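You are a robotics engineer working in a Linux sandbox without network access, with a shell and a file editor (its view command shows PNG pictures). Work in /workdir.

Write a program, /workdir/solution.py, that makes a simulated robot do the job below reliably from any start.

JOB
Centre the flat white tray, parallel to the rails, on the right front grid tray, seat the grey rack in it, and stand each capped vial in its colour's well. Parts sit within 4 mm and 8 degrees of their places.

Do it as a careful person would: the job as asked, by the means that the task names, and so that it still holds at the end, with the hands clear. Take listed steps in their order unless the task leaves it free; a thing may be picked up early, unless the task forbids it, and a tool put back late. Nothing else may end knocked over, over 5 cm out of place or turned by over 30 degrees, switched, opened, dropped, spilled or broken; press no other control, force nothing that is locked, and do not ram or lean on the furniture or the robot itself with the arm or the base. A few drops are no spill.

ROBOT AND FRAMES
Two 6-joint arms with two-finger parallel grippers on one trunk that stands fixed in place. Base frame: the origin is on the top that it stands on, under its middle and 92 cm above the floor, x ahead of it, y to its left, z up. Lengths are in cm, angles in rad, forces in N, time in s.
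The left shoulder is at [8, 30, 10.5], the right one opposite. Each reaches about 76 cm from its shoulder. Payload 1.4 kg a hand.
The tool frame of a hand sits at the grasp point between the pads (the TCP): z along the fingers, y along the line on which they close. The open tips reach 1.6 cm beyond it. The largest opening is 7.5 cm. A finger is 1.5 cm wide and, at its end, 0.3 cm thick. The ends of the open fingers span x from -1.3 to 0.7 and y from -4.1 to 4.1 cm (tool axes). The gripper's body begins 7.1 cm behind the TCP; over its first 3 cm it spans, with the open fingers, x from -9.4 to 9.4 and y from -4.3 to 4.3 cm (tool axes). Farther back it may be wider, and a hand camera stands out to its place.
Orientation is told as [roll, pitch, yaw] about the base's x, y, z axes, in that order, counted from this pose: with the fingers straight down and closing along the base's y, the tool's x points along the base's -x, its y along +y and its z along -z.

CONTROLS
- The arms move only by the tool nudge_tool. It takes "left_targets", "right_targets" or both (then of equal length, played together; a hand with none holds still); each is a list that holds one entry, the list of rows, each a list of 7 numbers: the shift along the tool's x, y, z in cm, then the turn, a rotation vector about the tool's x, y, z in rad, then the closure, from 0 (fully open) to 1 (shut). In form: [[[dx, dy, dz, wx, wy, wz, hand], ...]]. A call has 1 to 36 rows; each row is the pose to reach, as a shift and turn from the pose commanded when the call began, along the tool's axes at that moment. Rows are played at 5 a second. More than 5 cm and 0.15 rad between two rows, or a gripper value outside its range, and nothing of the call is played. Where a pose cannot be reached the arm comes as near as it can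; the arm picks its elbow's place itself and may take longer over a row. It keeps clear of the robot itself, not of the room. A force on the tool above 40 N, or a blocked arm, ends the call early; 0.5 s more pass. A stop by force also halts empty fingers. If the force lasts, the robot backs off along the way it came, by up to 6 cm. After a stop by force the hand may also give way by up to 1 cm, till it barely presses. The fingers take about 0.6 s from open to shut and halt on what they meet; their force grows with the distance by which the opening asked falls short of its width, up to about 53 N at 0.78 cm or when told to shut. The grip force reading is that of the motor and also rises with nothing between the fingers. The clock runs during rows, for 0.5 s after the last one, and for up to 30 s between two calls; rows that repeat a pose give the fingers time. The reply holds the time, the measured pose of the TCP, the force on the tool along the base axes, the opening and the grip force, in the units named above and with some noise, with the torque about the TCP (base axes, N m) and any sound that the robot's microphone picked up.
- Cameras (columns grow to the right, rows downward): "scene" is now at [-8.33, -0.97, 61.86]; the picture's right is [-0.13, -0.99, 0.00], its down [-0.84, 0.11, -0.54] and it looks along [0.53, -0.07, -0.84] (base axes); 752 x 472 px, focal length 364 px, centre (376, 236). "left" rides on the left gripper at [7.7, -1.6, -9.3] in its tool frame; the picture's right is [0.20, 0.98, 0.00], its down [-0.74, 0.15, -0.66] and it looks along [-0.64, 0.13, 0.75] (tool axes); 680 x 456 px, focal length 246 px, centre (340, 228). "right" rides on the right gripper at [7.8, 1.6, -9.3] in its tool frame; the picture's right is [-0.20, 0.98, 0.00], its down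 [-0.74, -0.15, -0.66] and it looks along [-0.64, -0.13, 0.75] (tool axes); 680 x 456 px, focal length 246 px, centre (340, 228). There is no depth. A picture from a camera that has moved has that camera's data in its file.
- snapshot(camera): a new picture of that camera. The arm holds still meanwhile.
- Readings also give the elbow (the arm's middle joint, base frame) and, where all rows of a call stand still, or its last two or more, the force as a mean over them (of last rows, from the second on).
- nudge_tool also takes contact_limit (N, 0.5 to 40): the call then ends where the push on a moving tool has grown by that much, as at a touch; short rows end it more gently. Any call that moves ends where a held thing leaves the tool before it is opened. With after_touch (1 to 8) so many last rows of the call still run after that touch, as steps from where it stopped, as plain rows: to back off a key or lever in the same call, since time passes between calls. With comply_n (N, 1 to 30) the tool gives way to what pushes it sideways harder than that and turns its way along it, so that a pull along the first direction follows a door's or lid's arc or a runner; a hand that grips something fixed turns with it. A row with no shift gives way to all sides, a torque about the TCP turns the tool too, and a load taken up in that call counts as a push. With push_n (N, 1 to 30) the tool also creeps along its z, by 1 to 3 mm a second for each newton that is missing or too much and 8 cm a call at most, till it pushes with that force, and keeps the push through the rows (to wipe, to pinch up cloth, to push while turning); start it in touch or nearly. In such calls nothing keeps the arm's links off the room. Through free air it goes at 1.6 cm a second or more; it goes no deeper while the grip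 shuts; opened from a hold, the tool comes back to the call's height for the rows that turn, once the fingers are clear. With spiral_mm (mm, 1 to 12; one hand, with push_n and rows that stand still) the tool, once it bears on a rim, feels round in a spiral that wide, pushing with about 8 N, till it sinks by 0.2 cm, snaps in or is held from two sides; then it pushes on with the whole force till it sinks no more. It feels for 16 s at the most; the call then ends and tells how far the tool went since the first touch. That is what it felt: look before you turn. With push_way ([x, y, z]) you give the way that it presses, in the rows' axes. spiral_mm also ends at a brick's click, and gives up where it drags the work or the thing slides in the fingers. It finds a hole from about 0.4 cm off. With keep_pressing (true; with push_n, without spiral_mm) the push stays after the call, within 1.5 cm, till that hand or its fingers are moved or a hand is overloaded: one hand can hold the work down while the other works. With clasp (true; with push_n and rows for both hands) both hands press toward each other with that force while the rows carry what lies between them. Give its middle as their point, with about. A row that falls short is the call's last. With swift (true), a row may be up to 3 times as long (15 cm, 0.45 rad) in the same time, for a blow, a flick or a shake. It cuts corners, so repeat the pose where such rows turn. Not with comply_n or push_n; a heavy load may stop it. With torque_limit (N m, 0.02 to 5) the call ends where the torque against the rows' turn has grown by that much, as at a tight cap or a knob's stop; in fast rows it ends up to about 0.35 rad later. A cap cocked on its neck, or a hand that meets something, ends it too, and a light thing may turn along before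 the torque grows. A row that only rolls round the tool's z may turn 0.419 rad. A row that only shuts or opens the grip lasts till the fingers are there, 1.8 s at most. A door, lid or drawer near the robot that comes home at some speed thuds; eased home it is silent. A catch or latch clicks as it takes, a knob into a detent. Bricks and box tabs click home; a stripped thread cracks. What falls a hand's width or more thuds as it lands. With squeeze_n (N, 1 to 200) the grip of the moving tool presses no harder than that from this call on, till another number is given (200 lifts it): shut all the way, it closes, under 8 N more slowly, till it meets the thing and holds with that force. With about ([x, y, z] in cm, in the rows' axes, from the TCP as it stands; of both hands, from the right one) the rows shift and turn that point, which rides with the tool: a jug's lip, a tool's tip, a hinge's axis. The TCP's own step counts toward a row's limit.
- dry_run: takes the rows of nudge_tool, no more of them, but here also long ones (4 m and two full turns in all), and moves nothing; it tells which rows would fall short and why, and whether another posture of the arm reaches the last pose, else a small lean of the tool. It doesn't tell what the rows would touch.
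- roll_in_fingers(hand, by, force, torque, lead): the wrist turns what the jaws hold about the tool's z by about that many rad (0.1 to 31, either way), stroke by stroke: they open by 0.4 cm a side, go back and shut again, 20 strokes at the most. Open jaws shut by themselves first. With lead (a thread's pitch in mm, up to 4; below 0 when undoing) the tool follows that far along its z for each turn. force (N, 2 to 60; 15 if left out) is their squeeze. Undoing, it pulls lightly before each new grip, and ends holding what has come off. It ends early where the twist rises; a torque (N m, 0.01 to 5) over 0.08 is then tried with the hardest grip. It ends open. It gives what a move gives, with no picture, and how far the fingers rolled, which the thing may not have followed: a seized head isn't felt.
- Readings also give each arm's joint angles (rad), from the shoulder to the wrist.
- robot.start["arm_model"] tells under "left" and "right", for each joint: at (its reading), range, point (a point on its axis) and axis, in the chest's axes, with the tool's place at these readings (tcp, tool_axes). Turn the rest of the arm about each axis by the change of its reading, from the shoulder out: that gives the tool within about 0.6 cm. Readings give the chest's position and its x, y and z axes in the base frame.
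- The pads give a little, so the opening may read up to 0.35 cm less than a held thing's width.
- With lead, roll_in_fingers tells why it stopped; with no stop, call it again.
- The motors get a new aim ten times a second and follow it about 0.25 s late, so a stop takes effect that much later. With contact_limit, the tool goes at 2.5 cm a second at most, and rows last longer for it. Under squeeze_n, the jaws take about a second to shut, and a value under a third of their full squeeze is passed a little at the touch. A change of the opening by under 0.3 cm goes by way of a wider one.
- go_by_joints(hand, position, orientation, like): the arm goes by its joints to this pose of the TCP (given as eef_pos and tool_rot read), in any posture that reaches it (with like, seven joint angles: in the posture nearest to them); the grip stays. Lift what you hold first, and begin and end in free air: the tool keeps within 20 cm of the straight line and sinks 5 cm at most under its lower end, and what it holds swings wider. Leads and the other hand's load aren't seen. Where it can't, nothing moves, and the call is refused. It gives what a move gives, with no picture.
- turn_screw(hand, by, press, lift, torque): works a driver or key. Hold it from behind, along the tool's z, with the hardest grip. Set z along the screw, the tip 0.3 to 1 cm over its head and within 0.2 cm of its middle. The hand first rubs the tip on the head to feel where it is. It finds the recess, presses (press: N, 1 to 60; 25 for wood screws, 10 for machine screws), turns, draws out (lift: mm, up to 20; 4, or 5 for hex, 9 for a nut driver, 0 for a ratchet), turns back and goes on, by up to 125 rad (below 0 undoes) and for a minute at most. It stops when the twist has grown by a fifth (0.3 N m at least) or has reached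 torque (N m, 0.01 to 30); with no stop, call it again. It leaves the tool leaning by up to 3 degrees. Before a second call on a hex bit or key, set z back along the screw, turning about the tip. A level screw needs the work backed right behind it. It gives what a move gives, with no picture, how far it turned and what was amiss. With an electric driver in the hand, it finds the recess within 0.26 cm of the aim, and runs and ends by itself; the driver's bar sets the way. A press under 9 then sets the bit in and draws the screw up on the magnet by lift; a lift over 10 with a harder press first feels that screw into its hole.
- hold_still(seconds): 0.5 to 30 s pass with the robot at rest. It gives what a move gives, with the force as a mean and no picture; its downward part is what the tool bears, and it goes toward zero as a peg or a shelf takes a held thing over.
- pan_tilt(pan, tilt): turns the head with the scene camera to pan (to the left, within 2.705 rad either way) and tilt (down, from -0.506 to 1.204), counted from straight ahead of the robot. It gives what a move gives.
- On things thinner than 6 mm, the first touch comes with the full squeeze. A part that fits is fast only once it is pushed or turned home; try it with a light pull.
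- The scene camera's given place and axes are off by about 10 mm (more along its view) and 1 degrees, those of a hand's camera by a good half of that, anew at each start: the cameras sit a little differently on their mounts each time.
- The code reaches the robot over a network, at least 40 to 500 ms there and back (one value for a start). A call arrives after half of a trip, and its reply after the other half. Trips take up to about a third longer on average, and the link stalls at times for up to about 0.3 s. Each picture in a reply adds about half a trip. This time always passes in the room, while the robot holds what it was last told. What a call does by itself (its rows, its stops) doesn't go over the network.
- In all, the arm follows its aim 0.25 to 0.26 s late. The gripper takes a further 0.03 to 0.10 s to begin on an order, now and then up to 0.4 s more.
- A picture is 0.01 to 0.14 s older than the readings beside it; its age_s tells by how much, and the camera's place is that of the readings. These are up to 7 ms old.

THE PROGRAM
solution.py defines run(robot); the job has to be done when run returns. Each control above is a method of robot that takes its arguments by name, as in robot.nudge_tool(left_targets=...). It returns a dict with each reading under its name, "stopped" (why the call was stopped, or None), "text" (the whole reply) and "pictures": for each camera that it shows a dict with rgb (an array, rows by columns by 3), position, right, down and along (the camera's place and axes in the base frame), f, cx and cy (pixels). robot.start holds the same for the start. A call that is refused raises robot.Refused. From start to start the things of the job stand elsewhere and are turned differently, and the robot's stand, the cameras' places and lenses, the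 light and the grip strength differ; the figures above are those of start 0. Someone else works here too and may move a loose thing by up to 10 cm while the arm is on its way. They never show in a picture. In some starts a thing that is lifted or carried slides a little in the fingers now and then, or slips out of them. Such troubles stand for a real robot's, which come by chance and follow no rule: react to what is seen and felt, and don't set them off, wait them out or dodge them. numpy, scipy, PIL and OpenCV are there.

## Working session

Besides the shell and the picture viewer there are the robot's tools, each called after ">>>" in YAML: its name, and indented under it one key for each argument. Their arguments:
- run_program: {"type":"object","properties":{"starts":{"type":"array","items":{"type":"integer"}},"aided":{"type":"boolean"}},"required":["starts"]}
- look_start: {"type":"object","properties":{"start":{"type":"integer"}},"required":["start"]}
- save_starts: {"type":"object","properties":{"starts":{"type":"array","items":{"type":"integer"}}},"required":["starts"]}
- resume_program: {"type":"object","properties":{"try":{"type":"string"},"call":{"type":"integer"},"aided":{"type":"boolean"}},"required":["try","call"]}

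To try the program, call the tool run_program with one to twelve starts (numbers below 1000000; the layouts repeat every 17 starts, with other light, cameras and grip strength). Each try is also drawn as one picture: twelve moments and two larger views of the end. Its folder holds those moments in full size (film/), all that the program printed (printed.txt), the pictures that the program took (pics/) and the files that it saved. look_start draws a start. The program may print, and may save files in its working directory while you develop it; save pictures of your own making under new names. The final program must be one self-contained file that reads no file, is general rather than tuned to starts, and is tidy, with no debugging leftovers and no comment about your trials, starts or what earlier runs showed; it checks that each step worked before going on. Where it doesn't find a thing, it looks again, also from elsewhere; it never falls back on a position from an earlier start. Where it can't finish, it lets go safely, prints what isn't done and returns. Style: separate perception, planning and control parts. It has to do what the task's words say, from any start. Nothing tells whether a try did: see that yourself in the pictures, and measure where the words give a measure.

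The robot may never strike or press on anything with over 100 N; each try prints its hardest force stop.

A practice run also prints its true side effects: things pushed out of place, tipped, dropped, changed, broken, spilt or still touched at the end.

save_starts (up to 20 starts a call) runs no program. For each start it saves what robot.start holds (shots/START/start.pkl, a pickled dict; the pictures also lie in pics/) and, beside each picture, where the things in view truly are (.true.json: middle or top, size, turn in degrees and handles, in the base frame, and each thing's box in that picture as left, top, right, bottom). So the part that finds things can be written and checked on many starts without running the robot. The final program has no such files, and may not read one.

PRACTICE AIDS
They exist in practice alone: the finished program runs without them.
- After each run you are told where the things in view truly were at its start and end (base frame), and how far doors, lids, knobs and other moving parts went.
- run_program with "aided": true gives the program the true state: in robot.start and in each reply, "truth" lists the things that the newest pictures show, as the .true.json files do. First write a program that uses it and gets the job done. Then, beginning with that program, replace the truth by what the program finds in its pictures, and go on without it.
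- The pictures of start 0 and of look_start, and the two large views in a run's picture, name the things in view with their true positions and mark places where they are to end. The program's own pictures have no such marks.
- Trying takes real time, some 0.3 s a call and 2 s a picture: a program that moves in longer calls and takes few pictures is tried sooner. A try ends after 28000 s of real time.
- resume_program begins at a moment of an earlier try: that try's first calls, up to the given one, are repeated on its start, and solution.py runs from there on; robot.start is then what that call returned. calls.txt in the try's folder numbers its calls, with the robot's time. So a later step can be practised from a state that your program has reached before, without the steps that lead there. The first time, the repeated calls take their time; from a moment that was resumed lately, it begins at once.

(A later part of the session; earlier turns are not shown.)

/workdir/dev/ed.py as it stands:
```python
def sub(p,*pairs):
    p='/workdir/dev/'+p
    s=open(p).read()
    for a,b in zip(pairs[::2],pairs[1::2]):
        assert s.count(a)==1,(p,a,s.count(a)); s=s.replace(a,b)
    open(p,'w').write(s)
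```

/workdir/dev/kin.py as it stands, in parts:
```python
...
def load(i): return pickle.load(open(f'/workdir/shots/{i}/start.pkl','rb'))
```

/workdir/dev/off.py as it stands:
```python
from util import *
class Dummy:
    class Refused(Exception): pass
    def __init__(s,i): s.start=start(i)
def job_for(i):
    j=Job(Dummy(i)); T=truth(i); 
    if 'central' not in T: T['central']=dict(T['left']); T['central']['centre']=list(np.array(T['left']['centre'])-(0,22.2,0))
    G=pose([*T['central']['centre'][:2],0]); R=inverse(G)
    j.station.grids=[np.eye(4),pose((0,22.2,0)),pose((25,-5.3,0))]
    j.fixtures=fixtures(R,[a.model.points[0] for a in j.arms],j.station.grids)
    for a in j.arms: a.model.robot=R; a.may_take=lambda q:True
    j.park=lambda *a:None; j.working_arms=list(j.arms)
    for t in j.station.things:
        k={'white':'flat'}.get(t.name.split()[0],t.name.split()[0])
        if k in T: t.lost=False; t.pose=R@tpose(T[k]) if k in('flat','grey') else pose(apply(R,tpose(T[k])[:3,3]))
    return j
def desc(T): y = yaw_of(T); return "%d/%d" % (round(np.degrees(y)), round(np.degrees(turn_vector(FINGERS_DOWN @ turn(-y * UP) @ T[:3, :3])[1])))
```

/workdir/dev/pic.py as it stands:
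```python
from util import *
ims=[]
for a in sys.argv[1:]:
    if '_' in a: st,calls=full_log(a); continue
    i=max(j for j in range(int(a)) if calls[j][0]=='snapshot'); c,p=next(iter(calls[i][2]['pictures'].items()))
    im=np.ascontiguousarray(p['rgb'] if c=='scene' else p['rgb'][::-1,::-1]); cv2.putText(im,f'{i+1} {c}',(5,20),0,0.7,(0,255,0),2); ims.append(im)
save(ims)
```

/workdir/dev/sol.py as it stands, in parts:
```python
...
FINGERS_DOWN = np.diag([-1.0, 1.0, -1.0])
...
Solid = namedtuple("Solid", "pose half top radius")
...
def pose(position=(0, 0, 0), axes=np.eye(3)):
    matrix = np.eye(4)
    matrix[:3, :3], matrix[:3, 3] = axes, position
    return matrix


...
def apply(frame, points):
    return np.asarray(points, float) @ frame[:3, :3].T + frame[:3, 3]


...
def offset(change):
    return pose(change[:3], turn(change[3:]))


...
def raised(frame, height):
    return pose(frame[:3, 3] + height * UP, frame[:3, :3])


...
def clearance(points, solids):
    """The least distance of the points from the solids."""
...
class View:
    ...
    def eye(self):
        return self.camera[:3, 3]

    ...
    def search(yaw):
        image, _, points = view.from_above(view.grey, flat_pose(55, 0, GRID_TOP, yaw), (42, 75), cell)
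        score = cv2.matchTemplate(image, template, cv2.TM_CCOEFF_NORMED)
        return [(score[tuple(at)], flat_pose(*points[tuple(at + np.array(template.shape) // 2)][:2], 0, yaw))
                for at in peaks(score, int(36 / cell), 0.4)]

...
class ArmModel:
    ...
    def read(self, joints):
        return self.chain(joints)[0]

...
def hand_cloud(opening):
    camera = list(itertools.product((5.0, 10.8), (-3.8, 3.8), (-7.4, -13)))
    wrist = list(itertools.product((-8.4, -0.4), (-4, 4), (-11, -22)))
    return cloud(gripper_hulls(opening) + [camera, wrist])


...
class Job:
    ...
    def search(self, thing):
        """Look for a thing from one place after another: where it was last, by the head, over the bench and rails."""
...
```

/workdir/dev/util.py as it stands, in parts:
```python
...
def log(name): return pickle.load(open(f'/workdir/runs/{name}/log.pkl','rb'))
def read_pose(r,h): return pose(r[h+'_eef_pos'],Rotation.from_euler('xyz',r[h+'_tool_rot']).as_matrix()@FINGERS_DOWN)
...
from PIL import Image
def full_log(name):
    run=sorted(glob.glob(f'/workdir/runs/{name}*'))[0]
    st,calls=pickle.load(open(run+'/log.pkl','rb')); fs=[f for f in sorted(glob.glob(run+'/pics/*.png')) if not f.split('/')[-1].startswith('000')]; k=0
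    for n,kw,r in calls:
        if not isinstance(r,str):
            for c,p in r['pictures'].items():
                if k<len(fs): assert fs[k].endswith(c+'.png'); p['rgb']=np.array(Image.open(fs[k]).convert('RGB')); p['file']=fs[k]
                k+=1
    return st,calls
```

View /workdir/pics/a.png

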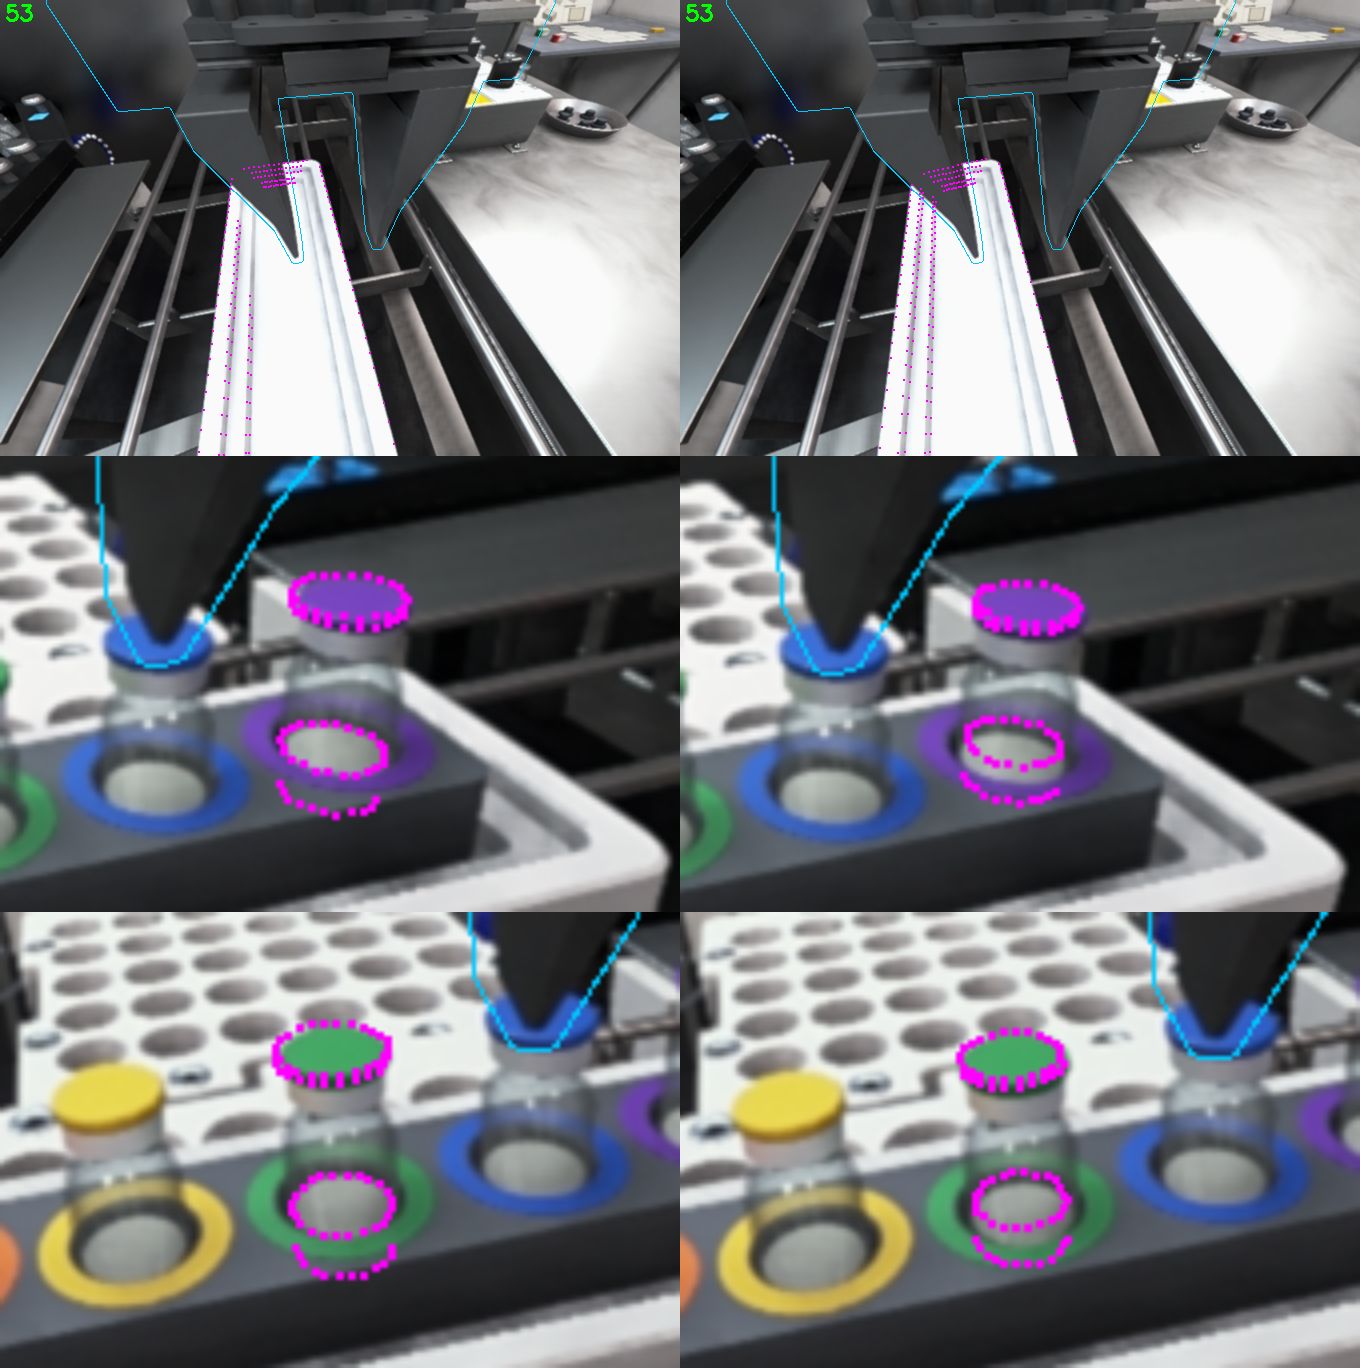

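```bash
cd /workdir/dev; cat > t42.py <<'E'
from util import *
import re
S=[]
for d in sorted(glob.glob('/workdir/runs/01[4-9]*/log.pkl')):
    name=d.split('/')[-2]
    st,calls=log(name); last=st
    for i,(n,kw,r) in enumerate(calls):
        if isinstance(r,str): continue
        if n=='dry_run':
            h='left' if 'left_targets' in kw else 'right'
            if name=='019_start28' and h=='right' and i>203: continue
            rows=np.array(kw[h+'_targets'][0]); T=read_pose(last,h)@offset(rows[-1,:6]); op=7.5*(1-rows[-1,6])
            t=r['text']; m=re.search(r"short: row %d \(.*robot's body; short by ([\d.]+) cm"%len(rows),t)
            if m: S.append((name,i+1,h,raised(T,float(m[1])),op,float(m[1])))
            elif 'every' in t: S.append((name,i+1,h,T,op,-1))
            elif 'body' in t: S.append((name,i+1,h,T,op,99))
        elif 'left_eef_pos' in r: last=r
pickle.dump(S,open('dry.pkl','wb'))
plates=[Solid(pose((8,y,0)),(3.6,10),2,0) for y in (30,-30)]
bases=[Solid(pose((8,y,0)),(0,0),14,4.8) for y in (30,-30)]
trunk=[Solid(np.eye(4), (0, 0), 60, 3.5)]; foot=[Solid(np.eye(4), (0, 0), 5, 5.5)]
seen=set()
for name,i,h,T,op,s in S:
    P=apply(T,hand_cloud(round(op,1))); c=np.array([clearance(P,x) for x in (plates,bases,trunk,foot)])
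    k=(name,h,tuple((c*2).round()),s>0)
    if (s>=0 or c.min()<3.2) and k not in seen: seen.add(k); print(name[4:],i,h[0],T[:3,3].round(1),round(op,1),s,c.round(1))
E
python3 t42.py
```

```text
start0 88 r [ 19.  -26.6   2.6] 7.5 -1 [ 3.2  0.3 19.5 18.6]
start23 59 l [ 17.1 -22.4  11.2] 7.5 -1 [ 7.8  2.3 10.2 12.7]
start17 83 r [ 18.9 -26.7   5.2] 7.5 2.5 [ 3.6  0.1 19.5 19.8]
start17 84 r [ 19.5 -26.9   3.3] 7.5 0.4 [ 3.9  0.5 18.9 17.9]
start17 85 r [ 19.1 -27.    5.1] 7.5 2.2 [ 3.8  0.3 21.3 21.7]
start17 86 r [ 19.6 -27.3   3. ] 7.5 -1 [ 3.8  0.5 20.3 19.6]
start17 117 r [16.2 20.6  4.6] 7.5 -1 [3.1 2.  6.8 6.7]
start17 147 r [19.5 -6.5  4. ] 3.4 -1 [10.6 13.4  1.3  1.7]
start17 213 l [22.8 28.6  3.7] 7.5 -1 [ 9.5  0.  24.2 23.2]
start17 215 r [16.7 -3.   4.5] 3.4 -1 [11.7 15.   0.4  3.3]
start17 299 r [16.6 -3.2  4.2] 3.4 -1 [11.5 14.9  0.4  3. ]
start22 159 r [ 15.4 -20.7   2.5] 7.5 -1 [ 0.   0.  13.9 14.1]
start23 59 l [ 17.4 -22.4  11.2] 7.5 -1 [ 7.8  2.5 10.5 12.9]
start23 192 r [ 18.6 -23.9   3.8] 3.4 -1 [ 5.3  1.4 13.5 13.1]
start23 253 r [ 23.9 -20.9   3.7] 3.4 -1 [ 7.5  2.6 16.2 15.4]
start26 119 l [19.2 23.6  3.7] 7.5 -1 [ 3.5  2.7 19.9 19.9]
start26 206 r [ 9.9 15.6  4.4] 3.4 -1 [2.5 4.5 4.9 3.4]
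start26 266 l [25.2 27.9  3.7] 3.4 -1 [10.4  2.  24.5 23.5]
start29 53 l [ 15.1 -22.1  10.5] 7.5 -1 [6.8 0.8 6.4 9.1]
start29 167 r [14.6 -9.   4.3] 5.5 -1 [ 8.3 10.3  1.9  2. ]
start29 255 r [15.4  0.6  4.2] 3.4 -1 [17.  20.1  0.4  5.7]
start23 149 r [ 18.5 -24.    3.8] 3.4 -1 [ 5.2  1.2 13.6 13.2]
start23 177 r [ 14.2 -25.    4.4] 3.4 -1 [ 1.2  0.  20.6 21.4]
start23 238 r [ 23.9 -21.1   3.8] 3.4 -1 [ 7.6  2.4 16.4 15.7]
start27 116 l [14.9 17.9  3.7] 7.5 -1 [ 0.6  3.2 10.5 11. ]
start28 81 r [ 16.3 -38.6   2.6] 7.5 -1 [ 0.6  0.  27.1 25.7]
start28 171 r [  8.3 -17.3   7.2] 3.4 3.2 [3.7 0.8 5.6 9.4]
start28 172 r [  8.5 -17.4   7.1] 3.4 3.1 [ 3.5  2.2  6.2 10.9]
start28 173 r [  8.  -16.8   5.4] 3.4 1.5 [2.3 2.4 6.  7.3]
start28 174 r [  8.5 -17.3   7.1] 3.4 3.2 [3.6 2.5 5.5 9.5]
start28 175 r [  8.4 -17.4   7.1] 3.4 3.1 [ 3.5  2.2  7.1 11.4]
start28 176 r [  8.1 -16.8   5.3] 3.4 1.3 [2.1 2.4 6.1 5.6]
start28 177 r [  7.9 -16.8   5.6] 3.4 1.7 [ 2.4  3.   8.8 10.6]
start28 178 r [  7.9 -16.8   5.1] 3.4 1.2 [ 1.9  2.9  9.5 10.1]
start28 179 r [  8.4 -17.3   6.8] 3.4 2.8 [3.3 2.5 4.8 8.8]
start28 180 r [  8.  -16.7   5.3] 3.4 1.4 [2.1 2.5 6.1 8.9]
start28 181 r [  8.1 -16.7   5.4] 3.4 1.5 [2.3 1.1 2.9 6.1]
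start28 183 r [  8.4 -17.3   6.6] 3.4 2.6 [ 3.1  2.3  8.2 11.3]
start28 184 r [  8.4 -17.4   7. ] 3.4 3.0 [ 3.4  1.5  7.4 11.5]
start28 185 r [  8.1 -16.7   5.7] 3.4 1.9 [2.5 1.  4.  8.4]
start28 186 r [  8.3 -17.4   7.6] 3.4 3.6 [ 4.1  1.1  8.9 11.7]
start28 187 r [  8.  -16.8   5.8] 3.4 1.9 [2.5 2.9 8.9 9.8]
start28 188 r [  8.6 -17.3   7.1] 3.4 3.1 [ 3.5  2.7  7.6 11.1]
start28 189 r [  8.5 -17.3   6.9] 3.4 2.9 [ 3.3  2.8  7.8 11.3]
start28 190 r [  8.6 -17.3   7.1] 3.4 3.2 [ 3.6  2.7  7.5 10.4]
start28 191 r [  8.  -16.8   5.9] 3.4 1.9 [2.5 2.8 8.2 8.8]
start28 192 r [  8.1 -16.8   5.7] 3.4 1.7 [2.3 2.8 7.8 7.9]
start28 193 r [  7.9 -16.9   5.5] 3.4 1.6 [ 2.2  2.6  9.2 10.1]
start28 194 r [  8.3 -17.4   7.1] 3.4 3.1 [ 3.6  0.3  6.9 11.2]
start28 195 r [  8.3 -17.3   6.7] 3.4 2.7 [ 3.4  1.  10.7 11.4]
start28 196 r [  8.2 -16.5   4.5] 3.4 -1 [ 1.7  3.9  9.2 10.6]
start28 345 l [  7.7 -17.1   7.4] 7.5 2.7 [3.8 1.9 6.6 7.2]
start28 347 l [  8.  -17.5   7.4] 7.5 2.8 [3.9 2.  5.3 9. ]
start28 357 l [  7.6 -17.    7.4] 7.5 2.7 [3.8 2.4 6.3 5.8]
start28 359 l [  7.8 -17.    7.5] 7.5 2.8 [3.9 1.8 2.9 5.6]
start28 361 l [  7.9 -17.1   7.4] 7.5 2.8 [3.8 1.9 6.4 8.8]
start28 367 l [  8.  -17.1   7.4] 7.5 2.9 [3.9 2.3 9.1 9.4]
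start28 370 l [  7.9 -17.1   7.4] 7.5 2.8 [3.8 0.9 3.2 7.7]
start28 372 l [  7.7 -16.9   7.4] 7.5 2.6 [3.7 2.7 3.  3.4]
start28 378 l [  8.5 -17.1   6.2] 7.5 1.5 [2.7 2.8 8.6 8.4]
start28 381 l [  8.6 -17.2   7.2] 7.5 2.7 [3.7 2.8 8.9 9.7]
start28 384 l [  7.5 -17.    7.3] 7.5 2.6 [3.7 2.9 5.9 5. ]
start28 552 l [  7.6 -16.8   7.4] 7.5 2.6 [3.8 3.7 2.7 1.7]
start28 554 l [  7.8 -17.1   7.2] 7.5 2.6 [3.6 2.3 8.7 9.4]
start28 675 l [  8.  -17.5   7.1] 7.5 2.5 [3.6 2.  7.5 8.9]
start28 678 l [  7.7 -17.1   7.3] 7.5 2.6 [3.6 2.3 8.1 9.1]
start28 681 l [  8.2 -17.5   7.1] 7.5 2.5 [3.6 2.1 7.4 9.4]
start28 683 l [  8.3 -17.    4.8] 7.5 -1 [1.8 1.7 5.3 4.3]
start28 684 l [16.8 17.8  4. ] 7.5 -1 [2.3 4.1 6.4 6.7]
start30 113 r [ 18.1 -36.4   2.6] 7.5 -1 [ 2.1  1.5 26.8 25.4]
start30 228 r [10.  10.4  4. ] 3.4 -1 [7.3 8.9 0.  5.1]
start30 256 r [ 10.3 -18.    3.7] 3.4 -1 [ 0.1  0.  11.9 11.3]
start32 147 r [ 16.7 -26.    4. ] 3.4 -1 [ 3.3  0.  15.5 15.1]
start32 179 r [ 13.7 -18.9   3.9] 3.4 -1 [0.5 0.  9.4 9.5]
start32 210 r [  7.  -11.9   3.9] 3.4 -1 [6.6 1.1 1.5 5.2]
start32 269 r [19.1 -6.2  3.9] 3.4 -1 [12.1 14.4  3.   4.6]
start33 206 l [17.  22.5  3.8] 3.4 -1 [ 3.5  1.4 10.2 10.3]
start33 305 r [11.6 15.2  3.7] 3.4 -1 [2.8 4.7 5.2 3.3]
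```

```bash
cd /workdir/dev; cat > t42.py <<'E'
from util import *
import re
S=[]
for d in sorted(glob.glob('/workdir/runs/01[4-9]*/log.pkl')):
    name=d.split('/')[-2]
    st,calls=log(name); aim={}
    for i,(n,kw,r) in enumerate(calls):
        if isinstance(r,str): continue
        h='left' if 'left_targets' in kw else 'right'
        if n=='go_by_joints': aim[kw['hand']]=pose(kw['position'],Rotation.from_euler('xyz',kw['orientation']).as_matrix()@FINGERS_DOWN)
        if n not in('dry_run','nudge_tool') or h not in aim: continue
        rows=np.array(kw[h+'_targets'][0]); T=aim[h]@offset(rows[-1,:6]); op=7.5*(1-rows[-1,6]); t=r['text']
        if n=='dry_run':
            m=re.search(r"short: row %d \(.*robot's body; short by ([\d.]+) cm"%len(rows),t)
            if m: S.append((name,i+1,h,T,op,float(m[1])))
            elif 'every' in t: S.append((name,i+1,h,T,op,-1))
        else:
            m=re.search(r"row (\d+): the arm would meet the robot's body; short by ([\d.]+)",t)
            if m: S.append((name,i+1,h,aim[h]@offset(rows[int(m[1])-1,:6]),op,float(m[2])))
            if 'out of reach' in t or r['stopped']: del aim[h]
            else: aim[h]=T
pickle.dump(S,open('dry.pkl','wb'))
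plates=[Solid(pose((8,y,0)),(3.6,10),2,0) for y in (30,-30)]
bases=[Solid(pose((8,y,0)),(0,0),14,4.8) for y in (30,-30)]
trunk=[Solid(np.eye(4), (0, 0), 60, 3.5)]; foot=[Solid(np.eye(4), (0, 0), 5, 5.5)]
seen=set()
from off import desc
for name,i,h,T,op,s in S:
    P=apply(T,hand_cloud(round(op,1))); c=np.array([clearance(P,x) for x in (plates,bases,trunk,foot)])
    k=(name,h,tuple((c[:1]*3).round()),s>0)
    if (s>=0 or c.min()<3.2) and k not in seen: seen.add(k); print(name[4:],i,h[0],T[:3,3].round(1),desc(T),round(op,1),s,c.round(1))
E
python3 t42.py
```

```text
start0 88 r [ 19.1 -26.6   2.7] 91/-12 7.5 -1 [ 3.3  0.3 19.5 18.7]
start23 59 l [ 17.4 -22.4  11.2] -82/-27 7.5 -1 [ 7.8  2.6 10.4 12.9]
start17 83 r [ 18.8 -26.7   2.8] 91/-13 7.5 2.5 [ 3.1  0.  19.5 18.7]
start17 84 r [ 19.5 -27.    3. ] -89/2 7.5 0.4 [ 3.7  0.5 18.8 17.7]
start17 85 r [ 19.  -27.1   3. ] 91/-22 7.5 2.2 [ 3.3  0.2 21.2 20.8]
start17 86 r [ 19.5 -27.4   3.1] -89/11 7.5 -1 [ 3.8  0.5 20.2 19.6]
start17 117 r [16.  20.4  4.5] 28/-29 7.5 -1 [2.9 2.1 6.5 6.4]
start17 147 r [19.5 -6.4  4. ] -2/-28 3.4 -1 [10.7 13.5  1.3  1.7]
start17 213 l [22.8 28.6  3.8] -1/3 7.5 -1 [ 9.6  0.  24.2 23.1]
start17 215 r [16.8 -3.3  4.1] 13/-19 3.4 -1 [11.3 14.8  0.6  2.9]
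start22 159 r [ 15.5 -20.9   2.4] 87/-16 7.5 -1 [ 0.   0.  14.1 14.2]
start23 59 l [ 17.5 -22.4  11.2] -82/-27 7.5 -1 [ 7.9  2.6 10.5 13. ]
start23 192 r [ 18.8 -23.8   3.7] -37/-9 3.4 -1 [ 5.5  1.6 13.6 13.2]
start23 253 r [ 24.  -20.9   3.7] -7/-8 3.4 -1 [ 7.5  2.6 16.3 15.5]
start26 119 l [19.3 23.6  3.7] -118/-20 7.5 -1 [ 3.6  2.8 19.9 19.9]
start26 206 r [10.  15.6  4.5] 15/-27 3.4 -1 [2.5 4.5 4.9 3.4]
start26 266 l [25.  28.   3.7] 3/4 3.4 -1 [10.3  1.8 24.5 23.5]
start29 53 l [ 15.6 -22.   10.3] -45/-38 7.5 -1 [6.6 1.2 6.6 9.2]
start29 167 r [14.6 -8.7  4.5] 0/-23 5.5 -1 [ 8.6 10.5  1.7  2.3]
start29 255 r [15.6  0.6  4.1] 0/-4 3.4 -1 [17.  20.2  0.6  5.6]
start23 149 r [ 18.7 -24.    3.7] -37/-9 3.4 -1 [ 5.4  1.5 13.7 13.3]
start23 177 r [ 14.4 -25.    4.3] -50/37 3.4 -1 [ 1.3  0.  20.7 21.6]
start23 238 r [ 24.1 -21.1   3.7] -7/-8 3.4 -1 [ 7.5  2.5 16.5 15.7]
start27 116 l [14.9 18.   3.9] -151/-10 7.5 -1 [ 0.7  3.1 10.5 11.2]
start28 81 r [ 16.2 -38.7   2.7] -88/1 7.5 -1 [ 0.5  0.  27.2 25.7]
start28 171 r [  8.6 -17.3   3.9] 132/0 3.4 3.2 [0.9 0.5 5.7 6.5]
start28 172 r [  8.7 -17.3   3.8] 162/-11 3.4 3.1 [0.7 2.3 6.3 8.1]
start28 173 r [  8.3 -16.7   3.8] -18/-9 3.4 1.5 [1.2 2.5 5.9 5.9]
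start28 196 r [  8.5 -16.5   4.4] -3/37 3.4 -1 [ 1.7  4.   9.3 10.6]
start28 204 r [  8.6 -16.9   7.1] -2/37 4.4 0.3 [ 3.6  3.7  9.7 10.7]
start28 345 l [  7.6 -16.9   4.6] -17/-21 7.5 2.7 [0.9 1.9 6.5 5.3]
start28 683 l [  8.1 -16.9   4.6] -107/-22 7.5 -1 [1.7 1.7 5.1 4.1]
start28 684 l [16.7 17.9  3.9] 43/-20 7.5 -1 [2.2 3.9 6.4 6.7]
start30 113 r [ 18.1 -36.3   2.6] -101/2 7.5 -1 [ 2.2  1.5 26.7 25.3]
start30 228 r [10.2 10.4  4.1] 18/-7 3.4 -1 [7.3 8.9 0.  5.2]
start30 256 r [ 10.5 -18.    3.8] 32/3 3.4 -1 [ 0.2  0.  12.  11.4]
start32 147 r [ 17.  -25.9   4. ] -48/-3 3.4 -1 [ 3.6  0.  15.6 15.1]
start32 154 r [ 17.2 -26.    4. ] -48/-4 4.4 0.4 [ 3.4  0.  15.7 15.2]
start33 206 l [17.2 22.5  3.7] 61/-17 3.4 -1 [ 3.7  1.6 10.3 10.3]
start33 305 r [11.6 15.2  3.6] 12/-27 3.4 -1 [2.8 4.7 5.2 3.3]
```

```bash
cd /workdir/dev; ls ../runs/019_start28/pics | wc -l; ls ../runs/019_start28/pics | tail -3; python3 - <<'E'
from ed import sub
sub('util.py',"if k<len(fs): assert fs[k].endswith(c+'.png'); p","if k<len(fs) and fs[k].endswith(c+'.png'): p")
E
python3 pic.py 019_start28 203 211 690 695 2>&1 | tail -2
```

```text
356
951_right.png
956_left.json
956_left.png
                                                        ~^^^^^^^
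KeyError: 'rgb'
```

View /workdir/pics/a.png

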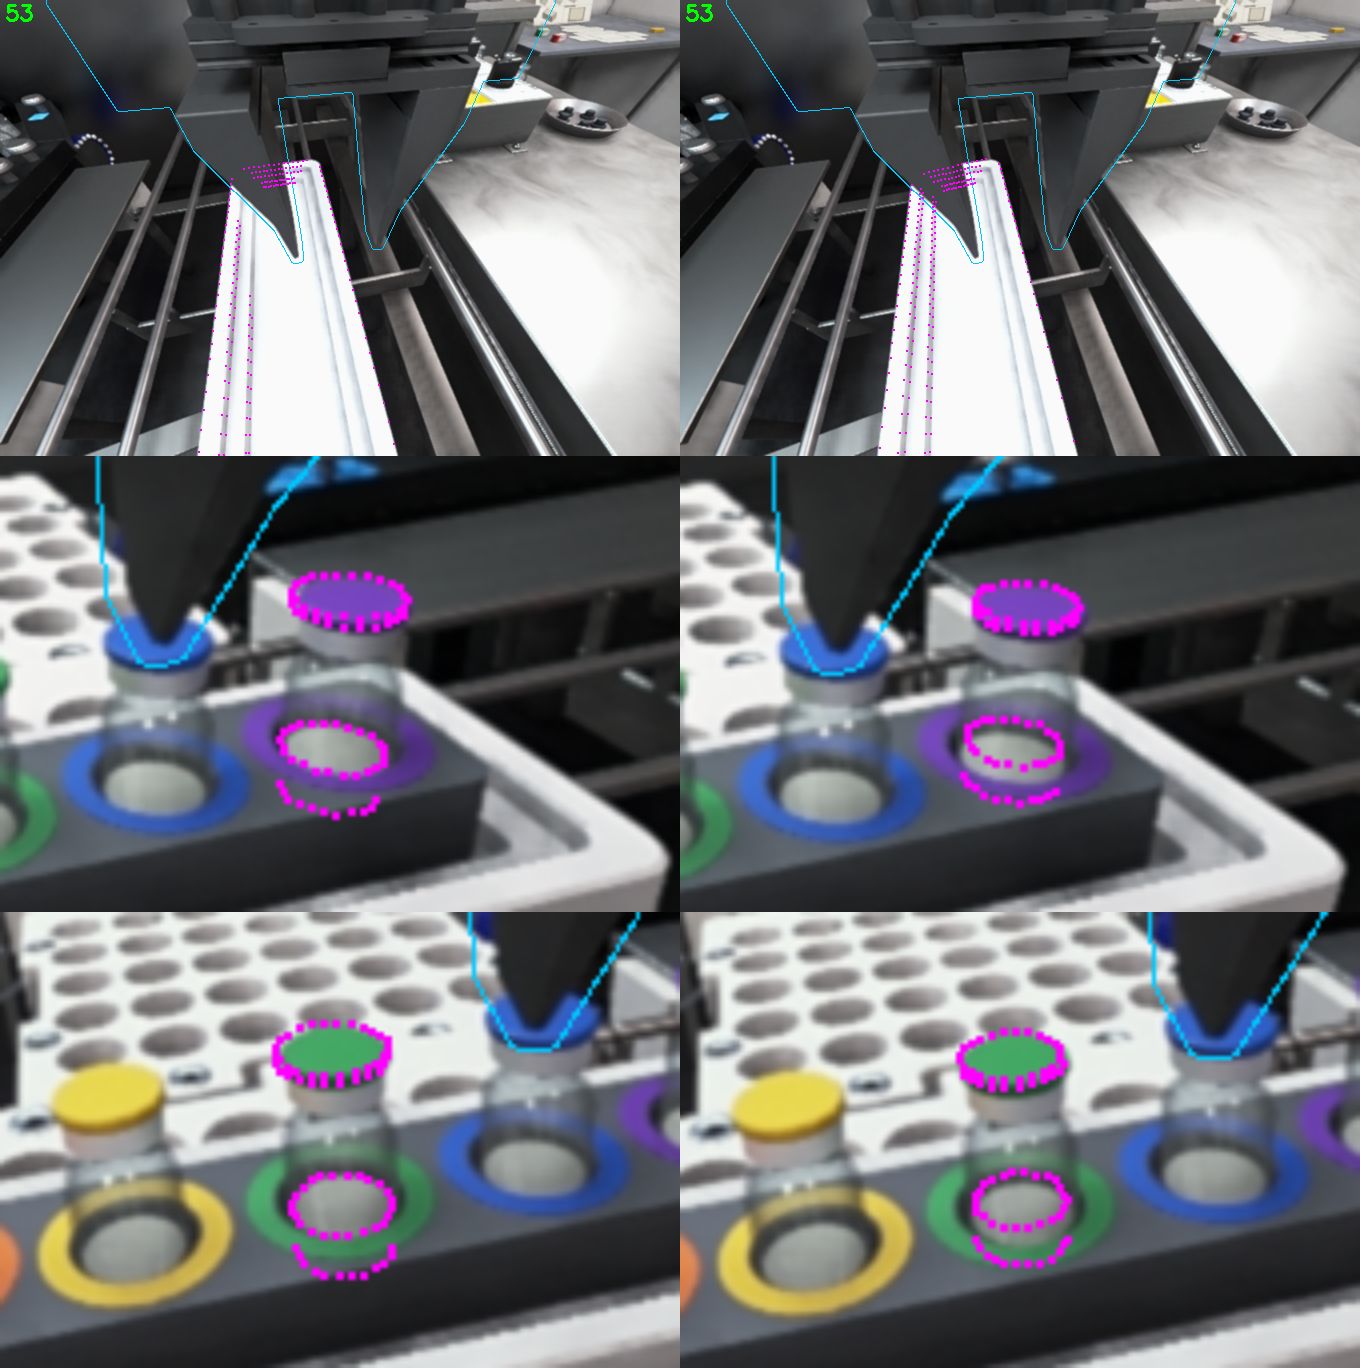

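```bash
cd /workdir/dev; python3 - <<'E'
s=open('util.py').read()
s=s[:s.index('def full_log')]+'''def full_log(name):
    import os
    run=sorted(glob.glob(f'/workdir/runs/{name}*'))[0]
    st,calls=pickle.load(open(run+'/log.pkl','rb')); fs=sorted((f for f in glob.glob(run+'/pics/*.png') if not f.split('/')[-1].startswith('000')),key=lambda f:int(f.split('/')[-1].split('_')[0])); k=0
    for n,kw,r in calls:
        if not isinstance(r,str):
            for c,p in r['pictures'].items():
                if k<len(fs) and fs[k].endswith(c+'.png'): p['rgb']=np.array(Image.open(fs[k]).convert('RGB')); p['file']=fs[k]
                k+=1
    return st,calls
'''
open('util.py','w').write(s)
E
rm /workdir/pics/a.png; python3 pic.py 019_start28 211 690 2>&1 | tail -2; ls /workdir/pics/a.png
```

```text
/workdir/pics/a.png
```

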